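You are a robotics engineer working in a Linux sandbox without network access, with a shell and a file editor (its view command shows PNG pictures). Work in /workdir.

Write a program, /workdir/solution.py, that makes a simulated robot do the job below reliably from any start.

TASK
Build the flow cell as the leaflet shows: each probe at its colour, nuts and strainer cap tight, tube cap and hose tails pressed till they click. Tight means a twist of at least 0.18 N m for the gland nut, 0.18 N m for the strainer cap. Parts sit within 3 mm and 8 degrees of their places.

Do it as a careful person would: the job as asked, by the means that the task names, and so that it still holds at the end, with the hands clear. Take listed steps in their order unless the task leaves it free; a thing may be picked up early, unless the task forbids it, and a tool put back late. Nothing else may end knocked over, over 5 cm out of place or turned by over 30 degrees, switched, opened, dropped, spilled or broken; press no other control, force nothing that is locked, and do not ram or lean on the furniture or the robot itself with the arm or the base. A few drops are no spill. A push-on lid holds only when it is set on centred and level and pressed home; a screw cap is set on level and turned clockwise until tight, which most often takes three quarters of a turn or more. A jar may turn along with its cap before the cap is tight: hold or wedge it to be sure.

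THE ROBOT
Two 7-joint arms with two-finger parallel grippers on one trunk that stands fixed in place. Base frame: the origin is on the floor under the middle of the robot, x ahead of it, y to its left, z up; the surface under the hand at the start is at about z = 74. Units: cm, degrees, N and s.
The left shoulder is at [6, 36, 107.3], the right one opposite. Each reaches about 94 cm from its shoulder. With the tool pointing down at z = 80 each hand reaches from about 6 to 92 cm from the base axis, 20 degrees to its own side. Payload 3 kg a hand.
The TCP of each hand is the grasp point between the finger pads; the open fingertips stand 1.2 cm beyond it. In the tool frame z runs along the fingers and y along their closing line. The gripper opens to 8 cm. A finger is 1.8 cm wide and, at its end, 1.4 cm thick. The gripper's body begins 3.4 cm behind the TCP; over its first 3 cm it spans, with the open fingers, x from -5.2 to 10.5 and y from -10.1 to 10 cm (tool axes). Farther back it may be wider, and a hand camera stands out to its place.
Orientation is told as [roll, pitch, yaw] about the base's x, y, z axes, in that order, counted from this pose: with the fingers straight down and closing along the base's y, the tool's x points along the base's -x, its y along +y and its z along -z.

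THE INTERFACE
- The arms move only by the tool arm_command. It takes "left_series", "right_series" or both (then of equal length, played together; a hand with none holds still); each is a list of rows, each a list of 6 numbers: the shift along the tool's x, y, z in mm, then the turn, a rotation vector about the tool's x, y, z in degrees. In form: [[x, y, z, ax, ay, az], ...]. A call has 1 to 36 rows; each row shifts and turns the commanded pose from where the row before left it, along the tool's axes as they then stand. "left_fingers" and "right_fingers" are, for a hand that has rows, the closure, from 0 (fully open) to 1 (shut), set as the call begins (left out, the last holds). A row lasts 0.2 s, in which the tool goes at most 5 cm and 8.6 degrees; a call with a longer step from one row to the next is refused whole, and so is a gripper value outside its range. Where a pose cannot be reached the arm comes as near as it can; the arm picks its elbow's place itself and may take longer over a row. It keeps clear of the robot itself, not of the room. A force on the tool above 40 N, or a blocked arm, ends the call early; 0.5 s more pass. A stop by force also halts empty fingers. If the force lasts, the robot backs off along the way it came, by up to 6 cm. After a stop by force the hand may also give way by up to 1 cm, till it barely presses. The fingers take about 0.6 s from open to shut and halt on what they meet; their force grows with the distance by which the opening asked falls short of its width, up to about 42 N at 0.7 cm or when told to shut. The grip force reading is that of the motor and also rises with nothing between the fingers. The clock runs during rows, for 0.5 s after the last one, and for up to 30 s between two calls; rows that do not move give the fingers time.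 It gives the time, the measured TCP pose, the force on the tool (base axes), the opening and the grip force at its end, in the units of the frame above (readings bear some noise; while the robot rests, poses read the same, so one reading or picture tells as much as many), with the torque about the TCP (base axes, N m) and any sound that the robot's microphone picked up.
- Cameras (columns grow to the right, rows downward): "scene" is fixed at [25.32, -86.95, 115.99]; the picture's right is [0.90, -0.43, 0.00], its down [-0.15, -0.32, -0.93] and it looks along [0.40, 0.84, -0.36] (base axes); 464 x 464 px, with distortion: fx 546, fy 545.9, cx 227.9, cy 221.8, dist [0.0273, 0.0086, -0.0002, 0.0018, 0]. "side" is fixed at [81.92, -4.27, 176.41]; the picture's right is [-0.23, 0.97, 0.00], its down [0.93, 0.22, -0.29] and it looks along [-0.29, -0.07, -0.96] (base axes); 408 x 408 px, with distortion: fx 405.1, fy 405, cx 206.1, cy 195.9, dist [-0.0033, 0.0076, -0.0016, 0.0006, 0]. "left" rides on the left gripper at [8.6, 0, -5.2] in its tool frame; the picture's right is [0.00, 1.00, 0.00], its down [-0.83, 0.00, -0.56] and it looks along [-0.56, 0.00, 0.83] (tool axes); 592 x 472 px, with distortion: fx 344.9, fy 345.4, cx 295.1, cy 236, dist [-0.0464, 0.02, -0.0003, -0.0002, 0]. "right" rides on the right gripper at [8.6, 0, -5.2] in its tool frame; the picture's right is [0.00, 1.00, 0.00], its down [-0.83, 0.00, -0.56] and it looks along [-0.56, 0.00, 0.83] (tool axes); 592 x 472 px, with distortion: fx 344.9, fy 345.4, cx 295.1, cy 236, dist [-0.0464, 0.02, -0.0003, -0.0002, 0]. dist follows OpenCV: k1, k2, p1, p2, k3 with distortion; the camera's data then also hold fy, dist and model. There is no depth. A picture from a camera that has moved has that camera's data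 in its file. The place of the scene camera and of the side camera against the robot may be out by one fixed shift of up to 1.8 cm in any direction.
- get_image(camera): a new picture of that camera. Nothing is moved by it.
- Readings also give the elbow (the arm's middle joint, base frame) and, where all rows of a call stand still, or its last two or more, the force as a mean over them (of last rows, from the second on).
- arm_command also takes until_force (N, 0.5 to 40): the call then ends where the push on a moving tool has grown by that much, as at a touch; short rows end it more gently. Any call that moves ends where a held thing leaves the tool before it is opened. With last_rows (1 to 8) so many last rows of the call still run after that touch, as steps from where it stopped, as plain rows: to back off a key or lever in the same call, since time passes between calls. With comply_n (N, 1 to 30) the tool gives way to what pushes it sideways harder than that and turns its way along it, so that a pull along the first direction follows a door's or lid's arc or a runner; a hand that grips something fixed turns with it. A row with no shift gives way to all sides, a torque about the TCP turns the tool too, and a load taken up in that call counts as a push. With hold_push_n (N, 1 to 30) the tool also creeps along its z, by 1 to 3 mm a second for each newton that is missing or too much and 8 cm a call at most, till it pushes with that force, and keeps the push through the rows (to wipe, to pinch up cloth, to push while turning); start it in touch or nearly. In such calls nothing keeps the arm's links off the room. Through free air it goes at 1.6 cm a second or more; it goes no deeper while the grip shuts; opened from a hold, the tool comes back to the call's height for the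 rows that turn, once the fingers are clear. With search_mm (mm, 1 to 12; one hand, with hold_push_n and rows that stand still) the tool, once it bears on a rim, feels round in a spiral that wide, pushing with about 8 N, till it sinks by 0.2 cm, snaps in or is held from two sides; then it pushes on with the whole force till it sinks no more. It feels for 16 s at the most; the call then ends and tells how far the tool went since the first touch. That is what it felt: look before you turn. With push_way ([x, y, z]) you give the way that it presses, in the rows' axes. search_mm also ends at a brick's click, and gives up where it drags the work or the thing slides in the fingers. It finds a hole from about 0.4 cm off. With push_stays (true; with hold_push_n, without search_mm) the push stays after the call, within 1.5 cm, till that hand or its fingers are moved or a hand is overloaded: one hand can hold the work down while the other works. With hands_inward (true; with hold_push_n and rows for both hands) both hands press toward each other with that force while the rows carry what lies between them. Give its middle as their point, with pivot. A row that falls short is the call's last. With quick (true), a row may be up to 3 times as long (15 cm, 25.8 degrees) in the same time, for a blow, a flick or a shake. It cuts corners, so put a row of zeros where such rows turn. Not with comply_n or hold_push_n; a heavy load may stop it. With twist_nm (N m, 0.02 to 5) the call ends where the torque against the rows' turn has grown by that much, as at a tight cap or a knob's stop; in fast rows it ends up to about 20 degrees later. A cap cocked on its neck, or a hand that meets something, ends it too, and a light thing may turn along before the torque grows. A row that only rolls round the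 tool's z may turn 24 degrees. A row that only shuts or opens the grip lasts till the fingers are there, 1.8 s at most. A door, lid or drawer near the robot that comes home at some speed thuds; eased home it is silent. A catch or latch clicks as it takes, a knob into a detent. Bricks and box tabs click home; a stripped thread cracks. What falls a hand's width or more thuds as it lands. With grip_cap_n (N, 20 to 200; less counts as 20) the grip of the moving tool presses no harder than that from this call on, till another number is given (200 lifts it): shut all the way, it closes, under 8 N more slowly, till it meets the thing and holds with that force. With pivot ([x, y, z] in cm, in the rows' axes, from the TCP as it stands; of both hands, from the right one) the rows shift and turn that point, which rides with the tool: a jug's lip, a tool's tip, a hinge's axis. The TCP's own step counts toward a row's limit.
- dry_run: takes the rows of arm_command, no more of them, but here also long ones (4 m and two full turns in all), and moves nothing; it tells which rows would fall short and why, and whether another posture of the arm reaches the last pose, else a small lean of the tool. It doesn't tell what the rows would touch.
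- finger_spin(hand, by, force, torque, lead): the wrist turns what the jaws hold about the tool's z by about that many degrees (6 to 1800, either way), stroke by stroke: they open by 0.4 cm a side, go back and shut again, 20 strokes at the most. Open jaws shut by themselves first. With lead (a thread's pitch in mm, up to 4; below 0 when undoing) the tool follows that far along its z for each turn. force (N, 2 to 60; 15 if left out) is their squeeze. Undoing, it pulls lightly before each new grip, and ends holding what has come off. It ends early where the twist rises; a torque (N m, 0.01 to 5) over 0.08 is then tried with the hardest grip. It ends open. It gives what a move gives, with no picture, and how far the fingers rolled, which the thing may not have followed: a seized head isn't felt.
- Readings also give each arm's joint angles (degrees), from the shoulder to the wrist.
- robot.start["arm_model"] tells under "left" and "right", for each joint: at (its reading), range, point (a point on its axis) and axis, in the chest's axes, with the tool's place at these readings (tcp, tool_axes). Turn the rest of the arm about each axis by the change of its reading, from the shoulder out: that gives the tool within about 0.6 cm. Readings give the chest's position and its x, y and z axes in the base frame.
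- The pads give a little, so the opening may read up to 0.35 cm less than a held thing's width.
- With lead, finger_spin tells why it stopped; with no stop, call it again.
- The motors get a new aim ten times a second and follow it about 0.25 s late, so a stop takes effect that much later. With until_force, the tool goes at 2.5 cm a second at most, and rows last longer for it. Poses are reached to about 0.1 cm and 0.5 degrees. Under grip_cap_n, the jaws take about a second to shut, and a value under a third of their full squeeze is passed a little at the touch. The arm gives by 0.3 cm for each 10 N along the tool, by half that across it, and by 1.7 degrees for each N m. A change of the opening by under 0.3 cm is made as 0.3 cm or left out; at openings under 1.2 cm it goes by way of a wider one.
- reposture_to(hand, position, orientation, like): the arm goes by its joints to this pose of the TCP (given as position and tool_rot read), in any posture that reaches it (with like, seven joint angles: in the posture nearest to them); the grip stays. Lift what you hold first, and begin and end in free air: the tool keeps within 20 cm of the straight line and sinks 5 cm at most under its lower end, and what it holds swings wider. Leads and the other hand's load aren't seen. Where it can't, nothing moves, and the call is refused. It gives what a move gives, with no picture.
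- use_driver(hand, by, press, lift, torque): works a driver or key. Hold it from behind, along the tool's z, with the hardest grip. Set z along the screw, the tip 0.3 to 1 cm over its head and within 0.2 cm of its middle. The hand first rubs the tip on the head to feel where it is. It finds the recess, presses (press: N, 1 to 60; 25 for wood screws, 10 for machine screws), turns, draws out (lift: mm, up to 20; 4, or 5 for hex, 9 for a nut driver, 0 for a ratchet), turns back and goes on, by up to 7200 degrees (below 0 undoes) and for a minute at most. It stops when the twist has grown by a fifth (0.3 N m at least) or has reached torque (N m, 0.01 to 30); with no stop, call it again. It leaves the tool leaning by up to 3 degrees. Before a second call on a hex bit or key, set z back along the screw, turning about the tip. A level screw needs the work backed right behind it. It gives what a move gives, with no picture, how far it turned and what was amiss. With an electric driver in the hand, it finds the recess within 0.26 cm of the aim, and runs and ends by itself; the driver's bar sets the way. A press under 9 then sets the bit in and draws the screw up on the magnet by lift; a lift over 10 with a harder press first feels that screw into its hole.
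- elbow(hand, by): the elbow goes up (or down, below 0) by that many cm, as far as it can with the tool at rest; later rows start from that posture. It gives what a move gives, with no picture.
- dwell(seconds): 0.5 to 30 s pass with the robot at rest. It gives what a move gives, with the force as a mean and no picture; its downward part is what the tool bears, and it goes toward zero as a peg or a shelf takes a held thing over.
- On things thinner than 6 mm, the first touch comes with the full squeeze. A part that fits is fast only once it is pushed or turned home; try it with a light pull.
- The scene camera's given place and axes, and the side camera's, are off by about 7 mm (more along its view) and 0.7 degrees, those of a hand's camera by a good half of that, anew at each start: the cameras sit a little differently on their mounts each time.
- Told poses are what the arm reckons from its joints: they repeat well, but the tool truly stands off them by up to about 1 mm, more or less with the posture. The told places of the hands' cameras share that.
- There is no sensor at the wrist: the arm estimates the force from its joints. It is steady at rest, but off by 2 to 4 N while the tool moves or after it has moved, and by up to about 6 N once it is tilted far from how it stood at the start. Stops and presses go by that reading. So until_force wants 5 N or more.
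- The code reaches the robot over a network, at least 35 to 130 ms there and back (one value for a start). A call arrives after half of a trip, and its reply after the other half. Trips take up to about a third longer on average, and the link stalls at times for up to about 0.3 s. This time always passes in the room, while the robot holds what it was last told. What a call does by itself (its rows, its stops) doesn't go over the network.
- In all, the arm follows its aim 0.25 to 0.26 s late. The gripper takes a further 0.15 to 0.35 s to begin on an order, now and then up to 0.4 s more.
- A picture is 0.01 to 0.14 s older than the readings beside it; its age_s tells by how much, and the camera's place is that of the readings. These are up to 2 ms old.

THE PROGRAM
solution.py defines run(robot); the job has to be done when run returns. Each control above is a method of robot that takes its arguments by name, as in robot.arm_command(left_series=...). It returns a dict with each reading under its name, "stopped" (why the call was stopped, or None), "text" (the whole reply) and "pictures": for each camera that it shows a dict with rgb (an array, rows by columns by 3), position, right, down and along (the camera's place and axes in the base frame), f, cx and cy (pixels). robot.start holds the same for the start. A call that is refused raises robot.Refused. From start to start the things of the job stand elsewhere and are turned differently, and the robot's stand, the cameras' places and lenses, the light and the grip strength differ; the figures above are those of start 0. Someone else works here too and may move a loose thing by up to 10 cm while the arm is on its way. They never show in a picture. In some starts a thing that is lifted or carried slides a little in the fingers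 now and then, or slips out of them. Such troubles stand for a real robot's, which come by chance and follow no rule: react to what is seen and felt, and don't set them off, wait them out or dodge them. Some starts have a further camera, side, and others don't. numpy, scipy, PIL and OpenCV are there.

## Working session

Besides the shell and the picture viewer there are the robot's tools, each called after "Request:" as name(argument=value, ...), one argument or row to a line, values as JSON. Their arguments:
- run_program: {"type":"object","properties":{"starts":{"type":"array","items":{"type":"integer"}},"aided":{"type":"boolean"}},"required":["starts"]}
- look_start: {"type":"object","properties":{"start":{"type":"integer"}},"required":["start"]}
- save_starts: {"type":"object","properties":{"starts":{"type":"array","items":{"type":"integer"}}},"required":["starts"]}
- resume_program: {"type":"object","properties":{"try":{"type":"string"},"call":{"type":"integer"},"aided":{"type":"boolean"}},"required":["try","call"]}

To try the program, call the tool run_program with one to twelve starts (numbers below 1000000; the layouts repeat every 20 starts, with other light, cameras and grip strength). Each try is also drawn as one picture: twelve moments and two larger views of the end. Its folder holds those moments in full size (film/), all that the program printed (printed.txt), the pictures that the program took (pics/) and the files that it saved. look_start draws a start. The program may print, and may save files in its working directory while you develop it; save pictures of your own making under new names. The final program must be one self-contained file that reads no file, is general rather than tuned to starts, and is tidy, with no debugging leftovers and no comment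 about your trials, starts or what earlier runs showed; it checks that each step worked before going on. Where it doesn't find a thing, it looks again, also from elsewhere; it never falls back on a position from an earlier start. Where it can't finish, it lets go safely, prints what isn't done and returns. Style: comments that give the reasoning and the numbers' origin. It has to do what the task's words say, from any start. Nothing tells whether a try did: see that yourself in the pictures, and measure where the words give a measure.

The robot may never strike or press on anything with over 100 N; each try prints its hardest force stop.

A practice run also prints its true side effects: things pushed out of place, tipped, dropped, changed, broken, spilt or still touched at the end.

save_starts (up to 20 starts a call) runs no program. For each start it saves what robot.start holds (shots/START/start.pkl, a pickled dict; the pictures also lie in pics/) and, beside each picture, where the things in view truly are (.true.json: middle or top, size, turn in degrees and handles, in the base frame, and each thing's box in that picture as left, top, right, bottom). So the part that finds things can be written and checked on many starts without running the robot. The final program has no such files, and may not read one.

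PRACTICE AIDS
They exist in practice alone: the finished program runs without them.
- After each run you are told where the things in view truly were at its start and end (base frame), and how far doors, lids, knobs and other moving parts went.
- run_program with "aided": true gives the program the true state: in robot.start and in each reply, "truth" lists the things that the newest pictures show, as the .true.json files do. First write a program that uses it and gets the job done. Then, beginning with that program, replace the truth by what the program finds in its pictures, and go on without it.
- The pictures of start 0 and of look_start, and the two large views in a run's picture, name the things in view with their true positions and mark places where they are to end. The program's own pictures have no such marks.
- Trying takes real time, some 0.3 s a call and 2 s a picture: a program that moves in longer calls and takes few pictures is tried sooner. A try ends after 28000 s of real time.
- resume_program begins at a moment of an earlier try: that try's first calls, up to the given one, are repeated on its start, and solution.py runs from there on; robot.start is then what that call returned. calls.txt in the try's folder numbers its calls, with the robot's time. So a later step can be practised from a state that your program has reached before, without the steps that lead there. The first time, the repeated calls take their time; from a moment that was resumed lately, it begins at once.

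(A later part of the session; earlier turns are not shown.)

```bash
cd /workdir && cat src/10_head.py src/70_plan.py
```

```text
"""Builds the flow cell in the order of its leaflet.

All lengths are cm. A pose is a 4 x 4 matrix. The hand cameras find the things
by fitting outlines of their known shapes to edges in the pictures; a height
map of the bench tells which grasps are free; touch finishes each insertion.
The sizes of the parts, the block and the hand were measured from pictures.
"""
from collections import Counter
from copy import copy
from dataclasses import dataclass, field, replace
from functools import lru_cache, partial
from itertools import chain, groupby, permutations, product

import cv2
import numpy as np
from scipy.spatial.transform import Rotation

TABLE = 74.0
X, Y, Z = np.eye(3)
SIDE = {"left": 1, "right": -1}
FINGERS_DOWN = np.diag([-1.0, 1.0, -1.0])


class Failed(Exception):
    """A step did not work. The message says what was seen or felt; near is where a part may now be."""

    def __init__(self, message, near=None):
        super().__init__(message)
        self.near = near


# ---------------------------------------------------------------- geometry

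def norm(v):
    return float(np.linalg.norm(v))


def unit(v):
    v = np.asarray(v, float)
    return v / np.maximum(np.linalg.norm(v, axis=-1, keepdims=True), 1e-9)


def turn(axis, degrees=1.0):
    return Rotation.from_rotvec(np.multiply(axis, degrees), degrees=True).as_matrix()


def frame(place=(0, 0, 0), axes=np.eye(3)):
    pose = np.eye(4)
    pose[:3, :3], pose[:3, 3] = axes, place
    return pose


def flat(x, y, yaw, z=0.0):
    return frame((x, y, z), turn(Z, yaw))


def shifted(pose, by):
    return frame(pose[:3, 3] + by, pose[:3, :3])


def raised(pose, by):
    return shifted(pose, by * Z)


def inverse(pose):
    return frame(-pose[:3, :3].T @ pose[:3, 3], pose[:3, :3].T)


def moved(pose, points):
    return np.asarray(points, float) @ pose[:3, :3].T + pose[:3, 3]


def along(foot, axis):
    """The pose of a round part: its z runs from the foot up its axis."""
    axis = unit(axis)
    across = unit(np.cross(Z if abs(axis[2]) < 0.7 else Y, axis))
    return frame(foot, np.column_stack([across, np.cross(axis, across), axis]))


def angle_between(a, b):
    return float(np.degrees(np.arccos(np.clip(unit(a) @ unit(b), -1, 1))))


def bearing(v):
    return float(np.degrees(np.arctan2(v[1], v[0])))


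def wrapped(degrees):
    return (degrees + 180) % 360 - 180


def grid(*ranges):
    return np.stack(np.meshgrid(*ranges, indexing="ij"), -1).reshape(-1, len(ranges))


def spaced(low, high, step):
    return np.linspace(low, high, int(round((high - low) / step)) + 1)


# ---------------------------------------------------------------- planning

@dataclass(eq=False)
class Seat:
    """Where a part belongs. The heights are those of its foot."""
    kind: Kind
    port: object
    entry: float              # it meets the opening
    let_go: float             # it rests by itself
    home: float               # it is tight or has clicked
    sunk: float = -1.0        # so much of it is then hidden
    mate: "Seat" = None       # the part that it goes on or into
    finish: str = ""          # "turn" or "click"
    visited: bool = False     # a part was lowered here, and nobody has looked since
    felt: bool = False        # a part was felt to go in
    turned: float = 0.0       # degrees by which it has been screwed on
    done: bool = False

    def __str__(self):
        port = f"probe port {self.port + 1}" if isinstance(self.port, int) else f"the {self.port} port"
        return f"the {self.kind.name} at {port}"

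    def place(self, bench, height):
        """The point at this height on the line along which the part goes in."""
        if mate := bench.fitted.get(self.mate):
            return mate.at((height - mate.at(0)[2]) / mate.axis[2])
        return np.append(moved(bench.block, PORTS[self.port][0])[:2], height)

    def expected(self, bench):
        return Part(self.kind, frame(self.place(bench, self.home)), sunk=self.sunk)

    def settled(self, part):
        """The height of a part that is down is known better than a picture can tell it."""
        return part.placed(raised(part.pose, self.home - part.at(0)[2]))


def leaflet_steps(colours):
    """The seats in the leaflet's order; colours are those of the three probe ports' labels."""
    seals = [Seat(SEAL, port, 79.8, 79.1, 79.1, 0.75) for port in range(3)]
    probes = [Seat(PROBES[colours[seal.port]], seal.port, 80.7, 76.45, 76.45, 4.25, seal) for seal in seals]
    probes.sort(key=lambda seat: KINDS.index(seat.kind))
    # A nut is let go 0.3 above its thread: any lower, and the palm would meet the probe.
    nuts = [Seat(NUT, probe.port, 85.35, 79.6, 78.9, mate=probe, finish="turn") for probe in probes]
    screen = Seat(SCREEN, "strainer", 79.6, 75.8, 75.8, 3.85)
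    tube = Seat(TUBE, "sight", 78.78, 75.8, 75.8, 3.05)
    return [*seals, *probes, *nuts,
            screen, Seat(CAP, "strainer", 81.2, 78.93, 78.45, mate=screen, finish="turn"),
            tube, Seat(FLOAT, "sight", 85.4, 84.75, 78.4, mate=tube),
            Seat(LID, "sight", 85.4, 84.7, 84.45, mate=tube, finish="click"),
            *(Seat(TAIL, port, 77.2, 76.15, 76.0, 1.2, finish="click") for port in ("in", "out"))]


@dataclass
class Move:
    """A pose in which a hand takes a part or lets it go; the cost includes what has to follow."""
    cost: float = np.inf
    arm: Arm = None
    tool: np.ndarray = None
    gap: float = 0.0          # how wide the fingers stand open there
    held: Part = None
    part: Part = None


# A plain grasp in free space costs about 1; each further step makes a mishap likelier.
HANDOVER, PUT_STANDING, PUT_LYING, PUT_INVERTED, PUT_ANYHOW = 7, 7, 20, 30, 45
YAWS = tuple(range(-180, 180, 15))
LEANS = (0, -12, 12, -24, 24)
# Low over the bench the camera (at -27) or the box opposite it (at 48) comes down to the fingertips.
LOW_LEANS = (-27, 48)
HAND_SPAN = 15     # things farther than this from a part are clear of the hand that takes it
MEETING = np.array([61, 0, 99])     # where the hands meet; their cameras then clear the cell


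def cheapest(*moves):
    return min(moves, key=lambda move: move.cost, default=Move())


def crowding(clearance):
    return clearance ** -2 if clearance > 0.35 else np.inf


def finger_crowding(tool, gap, prisms):
    return crowding(room(moved(tool, finger_points(round(gap, 1))), (0.3, 0.03), prisms))


def best_pose(arm, tools, width, prisms, bound=np.inf, others=None):
    """The cheapest of these poses for fingers that open round something of this width.

    For a grasp, others are all obstacles but the part: none may come between it and a pad.
    The hand may then stand a little aside, as the pads push the part to their middle.
    """
    best, asides = Move(bound), (0,) if others is None else (0, -0.35, 0.35)
    for cost, tool in sorted(((arm.strain(tool), tool) for tool in tools), key=lambda pair: pair[0]):
        if cost + 0.5 >= best.cost:
            break
        body = np.vstack([moved(tool, HAND_BODY), arm.posture(tool)[0] + WRIST_BALL])
        cost += crowding(room(body, (0.9, 0.35), prisms))
        # Something tall between the camera and the fingers spoils the pictures.
        sight = np.linspace(moved(tool, 1.2 * Z), moved(tool, TOLD_MOUNT[:3, 3]), 10)[3:] + 1.5 * Z
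        cost += 4 * max(0, 1 - room(sight, (1.0, 0.8), prisms))
        for aside, spare in [(aside, 1.2) for aside in asides] + [(0, 0.7)]:
            if cost + 0.25 < best.cost:
                pose, gap = tool @ frame(aside * Y), round(width + spare, 1) if width else 0.0
                total = cost + finger_crowding(pose, gap, prisms)
                if total < best.cost and (others is None or finger_crowding(pose, width, others) < np.inf):
                    best = Move(total, arm, pose, gap)
    return best if best.arm else Move()


def hold(kind, angle, height, depth):
    """A part in the tool frame that is upright when the hand leans by this angle.

    At this height on it, its axis crosses the tool's, depth beyond the TCP.
    """
    axis = turn(Y, -angle) @ -Z
    return Part(kind, along(depth * Z - height * axis, axis))


def top_hold(kind, angle, tips):
    """A hold from above, with the fingers' lowest corner at this height on the part."""
    return hold(kind, angle, tips + overhang(angle) - 0.5 * np.cos(np.radians(angle)), 0.5)


def hold_angle(held):
    """The lean at which a held part is upright; one held by its ends counts as lying."""
    return 90.0 if endwise(held) else float(np.degrees(np.arctan2(held.axis[0], -held.axis[2])))


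def hold_cost(held):
    """A short contact is unsure, and so is one with a collar just beside the pads."""
    width, touched = contact(held)
    return 0.3 / touched ** 2 if touched > 0.34 and contact(held, 0.2)[0] == width else np.inf


def both_ways(part):
    return (part, part.reversed()) if part.kind.alike else (part,)


def carrying(held, height, point, yaw, lean):
    """The tool pose that brings this height on a held part to a point."""
    axes = tool_axes(yaw, lean)
    return frame(point - axes @ held.at(height), axes)


def grasps(part, floor):
    """The ways of taking a part: (cost, hold, yaws, lean). A lift keeps the tips off low things."""
    kind = part.kind

    def depth(height, lean, lift):
        centre = part.at(height)[2]
        tips = max(floor + 0.15, centre - 0.9) + lift
        return (tips + overhang(lean) - centre) / np.cos(np.radians(lean))

    for lift in (0, 0.3, 0.5, 0.7):
        if not part.lying:
            for lean in (*LEANS, 36, LOW_LEANS[1]):
                held = (top_hold(kind, lean, kind.tips + lift) if part.upright
                        else top_hold(kind, lean, 0.6 * kind.length + lift).reversed())
                yield 2 * lift + abs(lean) / 20, held, YAWS, lean
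            continue
        # A stubby part is best taken aslant, so that it can be stood up; any other crosswise.
        heights = (kind.length / 2 + spaced(0, 0.7, 0.35) if kind.stubby
                   else (kind.across, 1, kind.length - 1))
        for angle, height in product((*range(-138, -41, 12), 63, *range(78, 139, 12)), heights):
            lean = angle - np.sign(angle) * angle_between(part.axis, Z)
            if LOW_LEANS[0] - 4 < lean < LOW_LEANS[1] + 4:
                held = hold(kind, angle, height, depth(height, lean, lift))
                cost = 2 * lift + abs(lean) / 40 + (not kind.stubby and height != kind.across)
                # Pads that meet it askew turn it square as they close.
                for askew in (0, -12, 12, -24, 24):
                    yield cost + abs(askew) / 4, held, [bearing(part.axis) + 180 * (angle > 0) + askew], lean
        # Where a wall leaves no room beside it, it can be moved by its ends.
        for lean, way, askew in product(LEANS, (Y, -Y), (0, -12, 12)) if kind.length < 6 and lift < 0.6 else ():
            held = Part(kind, along(depth(kind.length / 2, lean, lift) * Z - kind.length / 2 * way, way))
            yield 4 * lift + abs(lean) / 20 + abs(askew) / 4, held, [bearing(part.axis) - 90 * way[1] + askew], lean


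def rests(held):
    """The ways of putting a held part down: (cost, lean, its tilt when it has come to rest).

    It may be let go tilted by 0.6 of the angle at which it would tip over the other way.
    """
    if endwise(held):
        return [(PUT_LYING, 0, 90)]
    kind, ways = held.kind, []
    tipping = np.degrees(np.arctan2(kind.drums[0][2], kind.length / 2))
    inverted = PUT_STANDING if kind.alike else PUT_INVERTED if kind.stubby else np.inf
    for tilt, cost in ((0, PUT_STANDING), (90, PUT_LYING), (-90, PUT_LYING), (180, inverted)):
        exact = wrapped(hold_angle(held) - tilt)
        lean = float(np.clip(exact, *LOW_LEANS))
        limit = min(30, 0.6 * (90 - tipping if tilt % 180 else tipping))
        lowest = (held.skin() @ tool_axes(0, lean)[2]).min()
        if cost < np.inf and abs(exact - lean) <= limit and lowest < 0.5 - overhang(lean):
            ways.append((cost + 2 * abs(exact - lean) / limit, lean, tilt))
    return sorted(ways) or [(PUT_ANYHOW, 0, np.copysign(90, hold_angle(held)))]


def meeting_pose(arm, spread):
    """The hands meet in a V of this angle, cameras outside; under 87 degrees they would touch."""
    return frame(MEETING, tool_axes(-90 * arm.side, -spread / 2))


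class Planner:
    """Finds the next move for a seat's part; with no seat, for a part that is only in the way."""

    def __init__(self, arms, bench, seat=None):
        self.arms, self.bench, self.seat, self.prisms = arms, bench, seat, bench.obstacles()
        self.onward_costs = {}

    def seating(self, arm, held, yaws=YAWS):
        """Into its seat; a part that is held too low is let go some way short of it."""
        seat, best = self.seat, Move()
        held = min(both_ways(held), key=lambda part: abs(hold_angle(part)))
        lean = hold_angle(held)
        for short in (0, 0.2, 0.4, 0.6) if abs(lean) < 32 else ():
            cost = 6 * short + abs(lean) / 20
            foot = seat.place(self.bench, seat.let_go + short * (seat.entry - seat.let_go))
            if cost + 0.5 < best.cost:
                tools = [carrying(held, 0, foot, yaw, lean) for yaw in yaws]
                move = best_pose(arm, tools, contact(held)[0], self.prisms, best.cost - cost)
                best = cheapest(best, replace(move, cost=move.cost + cost, held=held))
        return best

    def taking(self, giver, held):
        """Over to the other hand, which takes the part by its top, clear of the giver's fingers."""
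        taker, = (arm for arm in self.arms if arm is not giver)
        best = Move()
        for part, angle in product(both_ways(held), LEANS):
            spread = (-hold_angle(part) - angle) % 360
            if not 87 <= spread <= 185 or endwise(part):
                continue
            giving, taking = meeting_pose(giver, spread), meeting_pose(taker, spread)
            for lift in spaced(0, 1, 0.125):
                new = top_hold(held.kind, angle, held.kind.tips + lift)
                tool = carrying(new, 0, moved(giving, part.at(0)), *yaw_and_lean(taking))
                fingers = moved(inverse(tool) @ giving, finger_points(2.0))
                if fingers[abs(fingers[:, 0]) < 1.3, 2].min(initial=9) > 1.2 + 0.3:
                    cost = HANDOVER + hold_cost(new)
                    if cost + 1 < best.cost:
                        cost += self.seating(taker, new).cost
                        best = cheapest(best, Move(cost, taker, tool, contact(new)[0] + 1.4, new, part))
                    break
        return best

    def onward_cost(self, arm, held):
        """The cost of going on from this hold, by whichever way."""
        key = arm, held.pose[:3, 2:].round(1).tobytes()
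        if key not in self.onward_costs:
            self.onward_costs[key] = self.onward(arm, held).cost
        return self.onward_costs[key]

    def onward(self, arm, held):
        """The seating or the handover that comes next, or a move with no arm to put the part down."""
        best = Move(rests(held)[0][0] + 4)
        if self.seat:
            best = cheapest(best, self.seating(arm, held))
        if self.seat and best.cost > HANDOVER:
            best = cheapest(best, self.taking(arm, held))
        return best

    def fetching(self, parts, arms, yaws=None):
        """The best grasp of any of these parts."""
        best = Move()
        surrounded = [(part, self.bench.without(part).obstacles()) for part in parts]
        for part, others in surrounded + [(part.reversed(), others) for part, others in surrounded
                                          if part.lying and part.kind.alike]:
            prisms = np.vstack([others, np.float32(part_prisms(part))])
            ways = sorted(grasps(part, self.bench.floor_at(part.middle)), key=lambda way: way[0])
            for (cost, held, free_yaws, lean), arm in product(ways, arms):
                cost += hold_cost(held)
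                least = cost + (HANDOVER if part.lying else 1)
                if least + 0.5 >= best.cost:
                    continue
                height = (0.5 * Z - held.at(0)) @ held.axis
                tools = [carrying(held, height, part.at(height), yaw, lean)
                         for yaw in (yaws if yaws and not part.lying else free_yaws)]
                move = best_pose(arm, tools, contact(held)[0], prisms, best.cost - least, others)
                if move.arm:
                    cost += move.cost + self.onward_cost(arm, held)
                    best = cheapest(best, replace(move, cost=cost, held=held, part=part))
        return best

    def blockers(self, parts):
        """The loose parts round these, which cannot be taken; first those whose going would help."""
        def distance(other):
            return min(norm((other.middle - part.middle)[:2]) for part in parts)

        def cost_without(other):
            cost = Planner(self.arms, self.bench.without(other), self.seat).fetching(parts, self.arms).cost
            return min(cost, 2 * PUT_ANYHOW) + distance(other) - other.middle[2]

        return sorted((other for other in self.bench.loose if other not in parts and distance(other) < HAND_SPAN),
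                      key=cost_without)

    def shut_in(self, seats):
        """The loose parts for later seats that could hardly be taken once this seat is filled."""
        fitted = {**self.bench.fitted, self.seat: self.seat.expected(self.bench)}
        for part in self.bench.loose:
            if part.kind is not self.seat.kind and norm((part.middle - fitted[self.seat].middle)[:2]) < HAND_SPAN:
                seat = next(seat for seat in seats if seat.kind is part.kind and not seat.done)
                later = Planner(self.arms, replace(self.bench, loose=[part], fitted=fitted), seat)
                if later.fetching([part], self.arms).cost > PUT_LYING + 4:
                    yield part

    def free_spots(self, count):
        """Places on the table or in a tray that are far from everything, and from each other."""
        spots = grid(spaced(48, 72, 3), spaced(-45, 45, 3), [0])
        spots[:, 2] = [self.bench.floor_at(spot) for spot in spots]
        apart = np.where(self.prisms[:, -1] > spots[:, 2:] + 0.05, distances(spots, self.prisms), 10).min(1)
        scores = np.where((apart > 4) & (spots[:, 2] <= TRAY_FLOOR), np.minimum(apart, 10), -np.inf)
        return spots[peaks(scores - abs(spots[:, 1]) / 15, spots, count, 14)]

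    def setting_down(self, arm, held):
        """Onto the bench, so that the next grasp of it is a good one."""
        kind, best = held.kind, Move()
        for (_, lean, tilt), spot in product(rests(held), self.free_spots(5)):
            lowest = ((np.vstack([held.skin(), finger_points(2.0) + 0.1 * Z]) - held.middle)
                      @ tool_axes(0, lean)[2]).min()
            for yaws in np.split(np.array(YAWS), 4 if tilt % 180 else 1):
                tools = [carrying(held, kind.length / 2, spot - lowest * Z, yaw, lean) for yaw in yaws]
                move = best_pose(arm, tools, contact(held)[0], self.prisms, best.cost - 2)
                if move.arm:
                    axis = (unit(held.carried(move.tool).axis * (1, 1, 0) + 1e-6 * X) if tilt % 180
                            else -Z if tilt and not kind.alike else Z)
                    middle = spot + (kind.radius if tilt % 180 else kind.length / 2) * Z
                    part = Part(kind, along(middle - kind.length / 2 * axis, axis))
                    ahead = min(self.fetching([part], self.arms).cost, 2 * PUT_INVERTED)
                    best = cheapest(best, replace(move, cost=move.cost + ahead, held=held, part=part))
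        return best

    def turning(self, height):
        """The arm and the range of yaws for the longest free stroke round the seat's axis."""
        place, best = self.seat.place(self.bench, height), (0, None, 0, 0)
        for arm in self.arms:
            tools = sorted((frame(place, tool_axes(yaw, 0)) for yaw in range(-180, 180, 10)), key=arm.unwrapped_yaw)
            costs = [best_pose(arm, [tool], 2 * self.seat.kind.radius - 0.1, self.prisms).cost for tool in tools]
            for free, run in groupby(range(len(tools)), key=lambda k: costs[k] < 9):
                run = list(run)
                low, high = arm.unwrapped_yaw(tools[run[0]]), arm.unwrapped_yaw(tools[run[-1]])
                worth = (high - low) / (4 + np.mean([costs[k] for k in run])) if free and high - low > 35 else 0
                best = max(best, (worth, arm, low, high), key=lambda entry: entry[0])
        return best[1:]

    def pressing(self):
        """Shut fingertips on top of the seat's part; a leaning hand touches with their lower edge."""
        top = self.seat.place(self.bench, self.bench.fitted[self.seat].at(self.seat.kind.length)[2] + 0.1)
        best = Move()
        for arm, lean in product(self.arms, LEANS):
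            touch = np.array([-0.9 * np.sign(lean), 0, 1.2])
            tools = [frame(top - tool_axes(yaw, lean) @ touch, tool_axes(yaw, lean)) for yaw in YAWS]
            move = best_pose(arm, tools, 0, self.prisms, best.cost - abs(lean) / 8)
            best = cheapest(best, replace(move, cost=move.cost + abs(lean) / 8))
        return best

    def viewpoints(self, point, distance, count, leans):
        """An arm, and poses from which its camera sees a point from different sides."""
        def outlook(arm):
            tools = [viewpoint(point, distance, yaw, lean) for yaw in YAWS for lean in leans]
            costs = np.array([arm.strain(arm.lifted(tool, self.prisms)) for tool in tools])
            sides = np.array([tool[:3, 1] for tool in tools])
            picked = peaks(-costs, sides, count, 1.2)     # a chord of 1.2 is some 75 degrees
            return sum(costs[picked]) + 10 * (count - len(picked)), arm, [tools[k] for k in picked]

        _, arm, tools = min(map(outlook, self.arms), key=lambda entry: entry[0])
        return arm, [arm.lifted(tool, self.prisms) for tool in sorted(tools, key=arm.unwrapped_yaw)]
```

```bash
cd /workdir && cat src/40_parts.py src/45_close.py
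```

```text
# ------------------------------------------------------------------- parts

@dataclass(frozen=True)
class Kind:
    """A round part. Heights count from its foot, which is the end that goes in first."""
    name: str
    mark: str
    drums: tuple          # (from, to, radius, mark) of each cylinder that it is made of
    bores: tuple          # radii of the openings in its foot and its top
    tips: float           # how far down it the fingertips may go, so that it can still be seated
    across: float = 0.0   # where it is held crosswise, so that the other hand can take its top
    alike: bool = False   # whether its ends are alike

    @property
    def length(self):
        return max(drum[1] for drum in self.drums)

    @property
    def radius(self):
        return max(drum[2] for drum in self.drums)

    @property
    def stubby(self):
        """Stubby parts stand safely on either end."""
        return self.length < 3.5 * self.radius

    def outline(self, eye):
        """Its silhouette, and the opening that faces the eye."""
        groups = {}
        for low, high, radius, mark in self.drums:
            pieces = [ring(height * Z, radius, 1, 0.2) for height in (low, high)]
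            aside = np.degrees(np.arccos(min(1, radius / max(norm(eye[:2]), 1e-6))))
            for out in (turn(Z, bearing(eye) + aside)[:, 0], turn(Z, bearing(eye) - aside)[:, 0]):
                pieces.append(straight(radius * out + low * Z, radius * out + high * Z, -out, 0.2))
            groups.setdefault(mark, []).extend(pieces)
        outline = []
        for mark, pieces in groups.items():
            points, tangents, inward = joined(pieces)
            normals = edge_normals(eye, points, tangents, inward)
            # On the silhouette, the mark is seen just to one side of the point and not to the other.
            own = np.array([drum[3] == mark for drum in self.drums] + [False])
            sides = [own[self.first_drum(eye, points + k * 0.03 * normals)] for k in (1, -1)]
            keep = sides[0] != sides[1]
            if mark:
                outline.append((mark, points[keep], (normals * np.where(sides[0], 1, -1)[:, None])[keep]))
        for height, bore, out in zip((0, self.length), self.bores, (-Z, Z)):
            if bore and angle_between(eye - height * Z, out) < 72:
                points, tangents, brighter = ring(height * Z, bore, -1, 0.2)
                outline.append(("light", points, edge_normals(eye, points, tangents, brighter)))
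        return outline

    def first_drum(self, eye, points):
        """Which drum the sight line through each point meets first; -1 for none."""
        entries = np.array([drum_entry(eye, points, *drum[:3]) for drum in self.drums])
        return np.where(np.isfinite(entries.min(0)), entries.argmin(0), -1)

    def skin(self, mark=None, swell=0.0, step=0.3):
        """Points all over it, or over the drums with this mark."""
        return np.vstack([ring(height * Z, radius + swell, 1, step)[0]
                          for low, high, radius, drum_mark in self.drums if mark in (None, drum_mark)
                          for height in spaced(low - swell, high + swell, step)])


def probe(colour):
    """A black shaft with a steel band, then a flange and a body in its colour, then a steel plug."""
    shaft = (0, 0.2, 0.42, "dark"), (0.2, 0.45, 0.6, "dark"), (0.45, 0.95, 0.6, ""), (0.95, 4.3, 0.6, "dark")
    head = (4.3, 4.55, 1.0, colour), (4.55, 8.2, 0.75, colour), (8.2, 8.9, 0.5, "")
    return Kind(colour + " probe", colour, shaft + head, (0, 0), 5.8, 3.0)


SEAL = Kind("seal", "orange", ((0, 1.6, 0.85, "orange"),), (0.66, 0.66), 0.77, alike=True)
PROBES = {colour: probe(colour) for colour in ("blue", "yellow", "red")}
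NUT = Kind("nut", "dark", ((0, 2.6, 1.6, "dark"),), (1.3, 0.82), 1.45)
SCREEN = Kind("screen", "either", ((0, 5.4, 0.9, "either"),), (0.73, 0.73), 4.0, 2.3, alike=True)
CAP = Kind("strainer cap", "green", ((0, 3.07, 1.7, "green"), (3.07, 3.2, 1.57, "green")), (1.42, 0), 2.1)
TUBE = Kind("sight tube", "cyan",
            ((0, 0.15, 0.85, "either"), (0.15, 2.6, 1.0, "either"), (2.6, 9.6, 1.0, "cyan")), (0, 0), 7.3, 4.8)
FLOAT = Kind("float", "purple", ((0, 1.8, 0.45, "purple"), (0.12, 1.68, 0.55, "purple")), (0, 0), 0.85, alike=True)
LID = Kind("tube cap", "light", ((0, 1.38, 1.35, "light"), (1.38, 1.5, 1.23, "light")), (1.03, 0), 0.35)
TAIL = Kind("hose tail", "brass",
            ((0, 1.15, 0.5, "brass"), (1.15, 2.3, 0.9, "brass"), (2.3, 4.4, 0.45, "brass")), (0, 0), 2.6, 1.45)
DELICATE = (SEAL, SCREEN, FLOAT)     # gripped with the least force
KINDS = (*PROBES.values(), SEAL, CAP, FLOAT, TAIL, TUBE, NUT, LID, SCREEN)


@dataclass(eq=False)
class Part:
    kind: Kind
    pose: np.ndarray
    fit: Fit = None
    sunk: float = -1.0    # below this height on it, it is hidden inside a port

    @property
    def axis(self):
        return self.pose[:3, 2]

    def at(self, height):
        return self.pose[:3, 3] + height * self.axis

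    @property
    def middle(self):
        return self.at(self.kind.length / 2)

    @property
    def upright(self):
        return self.axis[2] > 0.9

    @property
    def lying(self):
        return abs(self.axis[2]) < 0.9

    def skin(self, *args):
        points = self.kind.skin(*args)
        return moved(self.pose, points[points[:, 2] > self.sunk])

    def outline(self, eye):
        return [(mark, points[points[:, 2] > self.sunk], normals[points[:, 2] > self.sunk])
                for mark, points, normals in self.kind.outline(eye)]

    def placed(self, pose, fit=None):
        return Part(self.kind, pose, fit, self.sunk)

    def carried(self, by):
        return self.placed(by @ self.pose, self.fit)

    def reversed(self):
        return self.placed(along(self.at(self.kind.length), -self.axis), self.fit)


def refit(views, part, leeway, spans, pivot=None):
    """The part fitted anew; leeway is for shifts (base axes) and tilts about a height on it."""
    pivot = part.kind.length / 2 if pivot is None else pivot
    level = along(part.at(pivot), part.axis)

    def pose_of(v):
        return shifted(level, v[:3]) @ frame(axes=turn((v[3], v[4], 0))) @ frame(-pivot * Z)

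    fit = fit_pose(views, part.outline, pose_of, np.zeros(5), leeway, spans)
    return part.placed(pose_of(fit.values), fit)


def overlap(views, part):
    """How well a coloured part's silhouette and the patch of its colour agree, from 0 to 1.

    Edges alone can be matched by a wrong pose. Colour that lies over 0.6 cm outside is not
    counted, as it may be a neighbour's; nor is a margin of one pixel, nor an opening.
    """
    kind, agreeing, wrong = part.kind, 0, 0
    if kind.mark not in SATURATION or kind is TUBE:
        return 1.0
    for view in views:
        inner, outer, ignored = (np.zeros_like(view.free) for _ in range(3))
        for low, high, radius, mark in kind.drums:
            if high > part.sunk:
                ends = [max(low, part.sunk), high]
                view.paint(inner if mark == kind.mark else ignored, moved(part.pose, rims(ends, radius)), 1)
                view.paint(outer, moved(part.pose, rims(np.add(ends, (-0.6, 0.6)), radius + 0.6)), 1)
        for height, bore, out in zip((0, kind.length), kind.bores, (-1, 1)):
            if bore and (view.eye - part.at(height)) @ part.axis * out > 0:
                view.paint(ignored, moved(part.pose, rims([height], bore)), 1)
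        ignored |= cv2.morphologyEx(inner, cv2.MORPH_GRADIENT, np.ones((3, 3), np.uint8))
        tint = view.tinted(kind.mark) * (outer > ignored)
        agreeing += np.sum(tint[inner > 0] > 0)
        wrong += np.sum(tint[inner > 0] < 0) + np.sum(tint[inner == 0] > 0)
    return agreeing / max(agreeing + wrong, 1)


def merit(views, part):
    """What speaks for a fitted pose. The glints on a hose tail make false edges, so its colour counts too."""
    return part.fit.evidence - (2 * part.fit.seen * (1 - overlap(views, part)) if part.kind is TAIL else 0)


def plainest(views, parts):
    """The first of these fitted poses, unless a later one is clearly better."""
    best = parts[0]
    for other in parts[1:]:
        if merit(views, other) > merit(views, best) + 0.1 * best.fit.seen:
            best = other
    return best


def looks_right(view, part):
    """Whether the part's own colour shows where it should; None if that is out of view."""
    kind = part.kind
    own, around = part.skin(kind.mark, -0.2), [ring(part.middle, kind.radius + 1.5, 1)[0]]
    low, high = (0, 0.75) if kind is NUT else (1.05, 9)
    # The screen is as grey as the bench: upright it shows a black bore, lying a bright ridge.
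    if kind is SCREEN and part.lying:
        own = np.array([part.at(height) for height in spaced(0.8, 4.6, 0.2)])
        aside = 0.85 * unit(np.cross(part.axis, part.middle - view.eye))
        around, low = [own + aside, own - aside], 1.12
    elif kind is SCREEN:
        own, low, high = ring(part.middle + kind.length / 2 * Z, 0.35, 1)[0], 0, 0.55
    own, *around = (view.colour(points) for points in (own, *around))
    if own is None or any(colour is None for colour in around):
        return None
    tint = own / (own.mean() + 3) - own.mean() / (own.mean() + 3)
    if kind.mark in SATURATION:
        nearest = max(SATURATION, key=lambda mark: MARKS[mark] @ tint)
        return nearest == kind.mark and 0.5 < norm(tint) / SATURATION[kind.mark] < 2
    return (norm(tint) < (0.09 if low else 0.25)
            and all(low < own.mean() / colour.mean() < high for colour in around))


def plausible(views, part):
    votes = {view: vote for view in views if (vote := looks_right(view, part)) is not None}
    right = [view for view in votes if votes[view]]
    return part.fit.share > 0.42 and len(right) >= max(1, len(votes) / 2) and overlap(right, part) > 0.5


def rest_axes(kind):
    """The ways in which a part can rest: upright, upside down, or lying in any direction."""
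    headings = np.arange(0, 180 if kind.alike and kind.stubby else 360, 20 if kind.stubby else 10)
    return [Z, *[-Z] * (kind.stubby and not kind.alike), *(turn(Z, h)[:, 0] for h in headings)]


def best_rest(views, kind, floor_at, middle_for):
    """The resting pose that best explains the pictures; middle_for(axis) says where to try."""
    shifts = grid(spaced(-1.5, 1.5, 0.15), spaced(-1.5, 1.5, 0.15), [0])
    scores, tried = [], []
    for axis in rest_axes(kind):
        pose = along(middle_for(axis) - kind.length / 2 * axis, axis)
        swept = sweep(views, kind.outline, pose, shifts, 0.11)
        scores.append(swept.max())
        tried.append(Part(kind, shifted(pose, shifts[swept.argmax()])))
    # Lying poses that differ by over 40 degrees are tried, and the best also end for end.
    axes = np.array([part.axis for part in tried])
    scores = np.where(abs(axes[:, 2]) < 0.5, scores, -np.inf)
    opposed = np.where(axes @ axes[scores.argmax()] < -0.7, scores, -np.inf)
    lying = peaks(scores, axes, 3, 0.7) + peaks(opposed, axes, 1, 1)
    fitted = []
    for part in (part for k, part in enumerate(tried) if k in lying or not part.lying):
        for _ in range(2):
            lowest = part.middle[2] - (kind.radius if part.lying else kind.length / 2)
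            part = Part(kind, raised(part.pose, floor_at(part.middle) - lowest))
            leeway = (0.3, 0.3, 0.25, 2 if kind.stubby else 9, 9) if part.lying else (0.3, 0.3, 0.1, 1, 1)
            part = refit(views, part, leeway, (5, 3, 2))
        fitted.append(part)
    return max((part for part in fitted if plausible(views, part)), key=lambda part: merit(views, part), default=None)


def telltales(view, kind):
    """Masks of what could belong to such a part, each with the height on it of the patch's middle."""
    scale = view.scale
    smooth = cv2.GaussianBlur(view.rgb, (0, 0), 2.2 if kind is TUBE else 1.1)
    light = smooth.mean(2)

    def opened(image, width):
        disc = cv2.getStructuringElement(cv2.MORPH_ELLIPSE, (max(2, int(width * scale)),) * 2)
        return cv2.morphologyEx(np.float32(image), cv2.MORPH_OPEN, disc)

    if kind.mark in SATURATION:
        amount = smooth @ MARKS[kind.mark]
        mask = ((amount > 0.5 * SATURATION[kind.mark] * (light + 6))
                & (amount > 0.96 * np.linalg.norm(smooth - light[..., None], axis=2)))
        heights = [height for drum in kind.drums if drum[3] == kind.mark for height in drum[:2]]
        return [(opened(mask, 0.6 if kind is TUBE else 0.2), (min(heights) + max(heights)) / 2)]
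    # Grey parts are told by their contrast to the median over some 10 cm round them.
    small = np.clip(cv2.resize(light, None, fx=0.25, fy=0.25), 0, 255).astype(np.uint8)
    ground = cv2.resize(cv2.medianBlur(small, int(scale * 1.3) * 2 + 1), view.size)
    if kind is SCREEN:
        return [(opened(light < 0.5 * ground, 0.5), kind.length),
                (opened(light > 1.2 * opened(light, 1.8), 0.5), kind.length / 2)]
    mask = opened(light < 0.7 * ground, 1.5) if kind is NUT else opened(light > 1.1 * ground, 1.0)
    return [(mask, kind.length / 2)]


def patch_middles(view, mask):
    _, _, stats, middles = cv2.connectedComponentsWithStats(np.uint8(mask))
    areas = stats[1:, cv2.CC_STAT_AREA] / view.scale ** 2
    return [middles[1 + k] for k in np.argsort(-areas) if 0.25 < areas[k] < 60]


def showing(views, place):
    """The three nearest views of a place; from beyond 50 cm the parts are too small."""
    near = [view for view in views if view.sees(place[None])[0] and norm(view.eye - place) < 50]
    return sorted(near, key=lambda view: norm(view.eye - place))[:3]


def find_parts(views, wanted, bench, known=(), on_block=False):
    """Loose parts other than the known ones; wanted tells how many of each kind there can be."""
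    areas = {view: bench.open_area(view, on_block) for view in views}
    found = []

    def explain(part):
        for view, area in areas.items():
            view.paint(area, part.skin(None, 0.15), 0)

    def rest_under(view, pixel, kind, height):
        def middle_for(axis, level):
            above = {1: height, -1: kind.length - height}.get(round(axis[2]), kind.radius)
            floor = level or bench.floor_at(view.at_height(pixel, TABLE + 0.3 + above))
            return view.at_height(pixel, floor + above) + (kind.length / 2 - height) * axis

        # On the block, the line of sight may meet any of its levels.
        levels = [level for level in BLOCK_LEVELS if on_block and any(
            abs(bench.floor_at(middle_for(axis, level)) - level) < 0.3 for axis in (X, -X, Y, -Y, Z))]
        near = showing(views, middle_for(Z, None)) or [view]
        rests = (best_rest(near, kind, bench.floor_at, partial(middle_for, level=level)) for level in (None, *levels))
        return max(filter(None, rests), key=lambda part: merit(near, part), default=None)

    for part in known:
        explain(part)
    for kind in (kind for kind in KINDS if wanted.get(kind)):
        candidates = []
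        masks = [(view, *telltale) for view in views for telltale in telltales(view, kind)]
        for view, mask, height in sorted(masks, key=lambda entry: -entry[2]):
            if sum(part.fit.share > 0.6 and part.upright for part in candidates) >= wanted[kind]:
                break
            tried = []
            # Patches are taken anew after each find, so that touching parts come apart.
            while fresh := [pixel for pixel in patch_middles(view, mask * areas[view])
                            if all(norm(pixel - old) > 6 for old in tried)
                            and bench.covers(view.at_height(pixel, TABLE + 1))]:
                tried.append(fresh[0])
                if part := rest_under(view, fresh[0], kind, height):
                    candidates.append(part)
                    explain(part)
        kept = []
        for part in sorted(candidates, key=lambda part: -part.fit.evidence):
            if all(norm(part.middle - other.middle) > 0.7 * (kind.radius + other.kind.radius)
                   for other in (*known, *found, *kept)):
                kept.append(part)
        found += kept[:wanted[kind]]
    return found


def relocate(views, part, floor_at):
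    """A loose part measured from close by, or None if it is no longer there."""
    kind, shifts = part.kind, grid(spaced(-1.2, 1.2, 0.1), spaced(-1.2, 1.2, 0.1), [0])
    tried = []
    for heading in (0, -10, 10, -20, 20) if part.lying else (0,):
        turned = part.carried(frame(part.middle, turn(Z, heading)) @ frame(-part.middle))
        scores = sweep(views, part.outline, turned.pose, shifts, 0.08)
        tried.append((scores.max(), turned.carried(frame(shifts[scores.argmax()]))))
    leeway = (0.3, 0.3, 0.12, 4, 4) if part.lying else (0.3, 0.3, 0.05, 1, 1)
    again = refit(views, max(tried, key=lambda pair: pair[0])[1], leeway, (6, 4, 3, 2))
    found = [again] if plausible(views, again) else []

    def middle_for(axis):
        return np.append(part.middle[:2], floor_at(part.middle) + (kind.length / 2 if axis[2] else kind.radius))

    # From afar, the way in which a part lies may have been mistaken.
    if part.lying or not found or overlap(views, again) < 0.9:
        found += filter(None, [best_rest(views, kind, floor_at, middle_for)])
    return plainest(views, found) if found else None


def refit_held(view, held):
    """A part measured in the fingers, in the tool frame; as it was, if the picture does not show it well.

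    The pads leave it free only to slide and to swing in their own plane. A slide along the
    line of sight hardly shows in one picture, so it is taken to slide the way it hangs.
    """
    kind, down = held.kind, -view.tool[2, :3]
    pivot = held.at(np.clip((0.5 * Z - held.at(0)) @ held.axis, 0, kind.length))
    # The pads shade the part's sides, so edges within 0.25 of them are left out.
    narrow = copy(view)
    narrow.gap -= 0.5
    narrow.set_mount(view.mount)

    def slid(part, v):
        shift = v[0] * down + v[1] * np.cross(Y, down) + v[2] * Y
        return view.tool @ frame(pivot + shift, turn(Y, v[3])) @ frame(-pivot) @ part.pose

    def outline(eye):
        # Against the bench the white cap may be the darker of the two.
        return [("either" if kind is LID else mark, *edge) for mark, *edge in held.outline(eye)]

    def fitted(part, swing, slide):
        leeway = (0.3, 0.02, 0.02, 1) if kind.stubby else (0.3, 0.03 + 0.1 * abs(held.axis[0]), 0.02, 3)
        fit = fit_pose([narrow], outline, partial(slid, part), (slide, 0, 0, swing), leeway, (6, 4, 3, 2))
        return part.placed(slid(part, fit.values), fit)

    def likely(part, swings, count):
        slides = spaced(-0.8, 2.0, 0.05)
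        places = grid(swings, slides)
        scores = np.hstack([sweep([narrow], outline, slid(part, (0, 0, 0, swing)), -slides[:, None] * Z, 0.06)
                            for swing in swings])
        return [fitted(part, *places[k]) for k in peaks(scores, places * (0.03, 1), count, 0.4)]

    best = plainest([view], [fitted(held, 0, 0), *likely(held, [0], 2)])
    # A swing shows only faintly: it takes a bright colour to tell it, and a clearly better match.
    if kind in (SEAL, TAIL) and (agreement := overlap([view], best)) < 0.93:
        swung = [part for way in ((held, held.reversed()) if kind is TAIL else (held,))
                 for part in likely(way, spaced(-45, 45, 15 if kind.stubby else 5), 6)
                 if part.fit.share > 0.35 and overlap([view], part) > max(0.85, agreement + 0.06)]
        best = max([best, *swung], key=partial(merit, [view]))
    return best.carried(inverse(view.tool)) if best.fit.share > 0.35 and overlap([view], best) > 0.7 else held


def find_in_port(views, part, depth):
    """A part at its place in a port, or up to depth above it; None if it is not there."""
    shifts = grid([0], [0], spaced(-0.2, depth, 0.1))
    scores = sweep(views, part.outline, part.pose, shifts, 0.08)
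    fits = [refit(views, part.placed(raised(part.pose, rise)), (0.04, 0.04, 0.3, 1.5, 1.5), (6, 4, 3, 2))
            for rise in (0, shifts[scores.argmax(), 2])]
    # One that seems to be deeper than it can go is leaning away from the camera.
    fits = [fit for fit in fits if plausible(views, fit) and fit.middle[2] > part.middle[2] - 0.25]
    # A hose tail that lies across its socket has edges much like those of one that stands in it.
    fits = [fit for fit in fits if fit.kind is not TAIL or overlap(views, fit) > 0.85]
    return max(fits, key=partial(merit, views), default=None)


def refit_block(views, block, near):
    """The block fitted to its edges within 9 cm of a place on it, where the camera errs alike."""
    def outline(eye):
        (mark, points, normals), = block_outline(eye, 0.3)
        keep = np.linalg.norm(points - near, axis=1) < 9
        return [(mark, points[keep], normals[keep])]

    def pose_of(v):
        return block @ frame(near) @ flat(*v) @ frame(-np.array(near))

    fit = fit_pose(views, outline, pose_of, np.zeros(3), (0.3, 0.3, 0.4), (10, 6, 4, 3, 2))
    return pose_of(fit.values), fit
```

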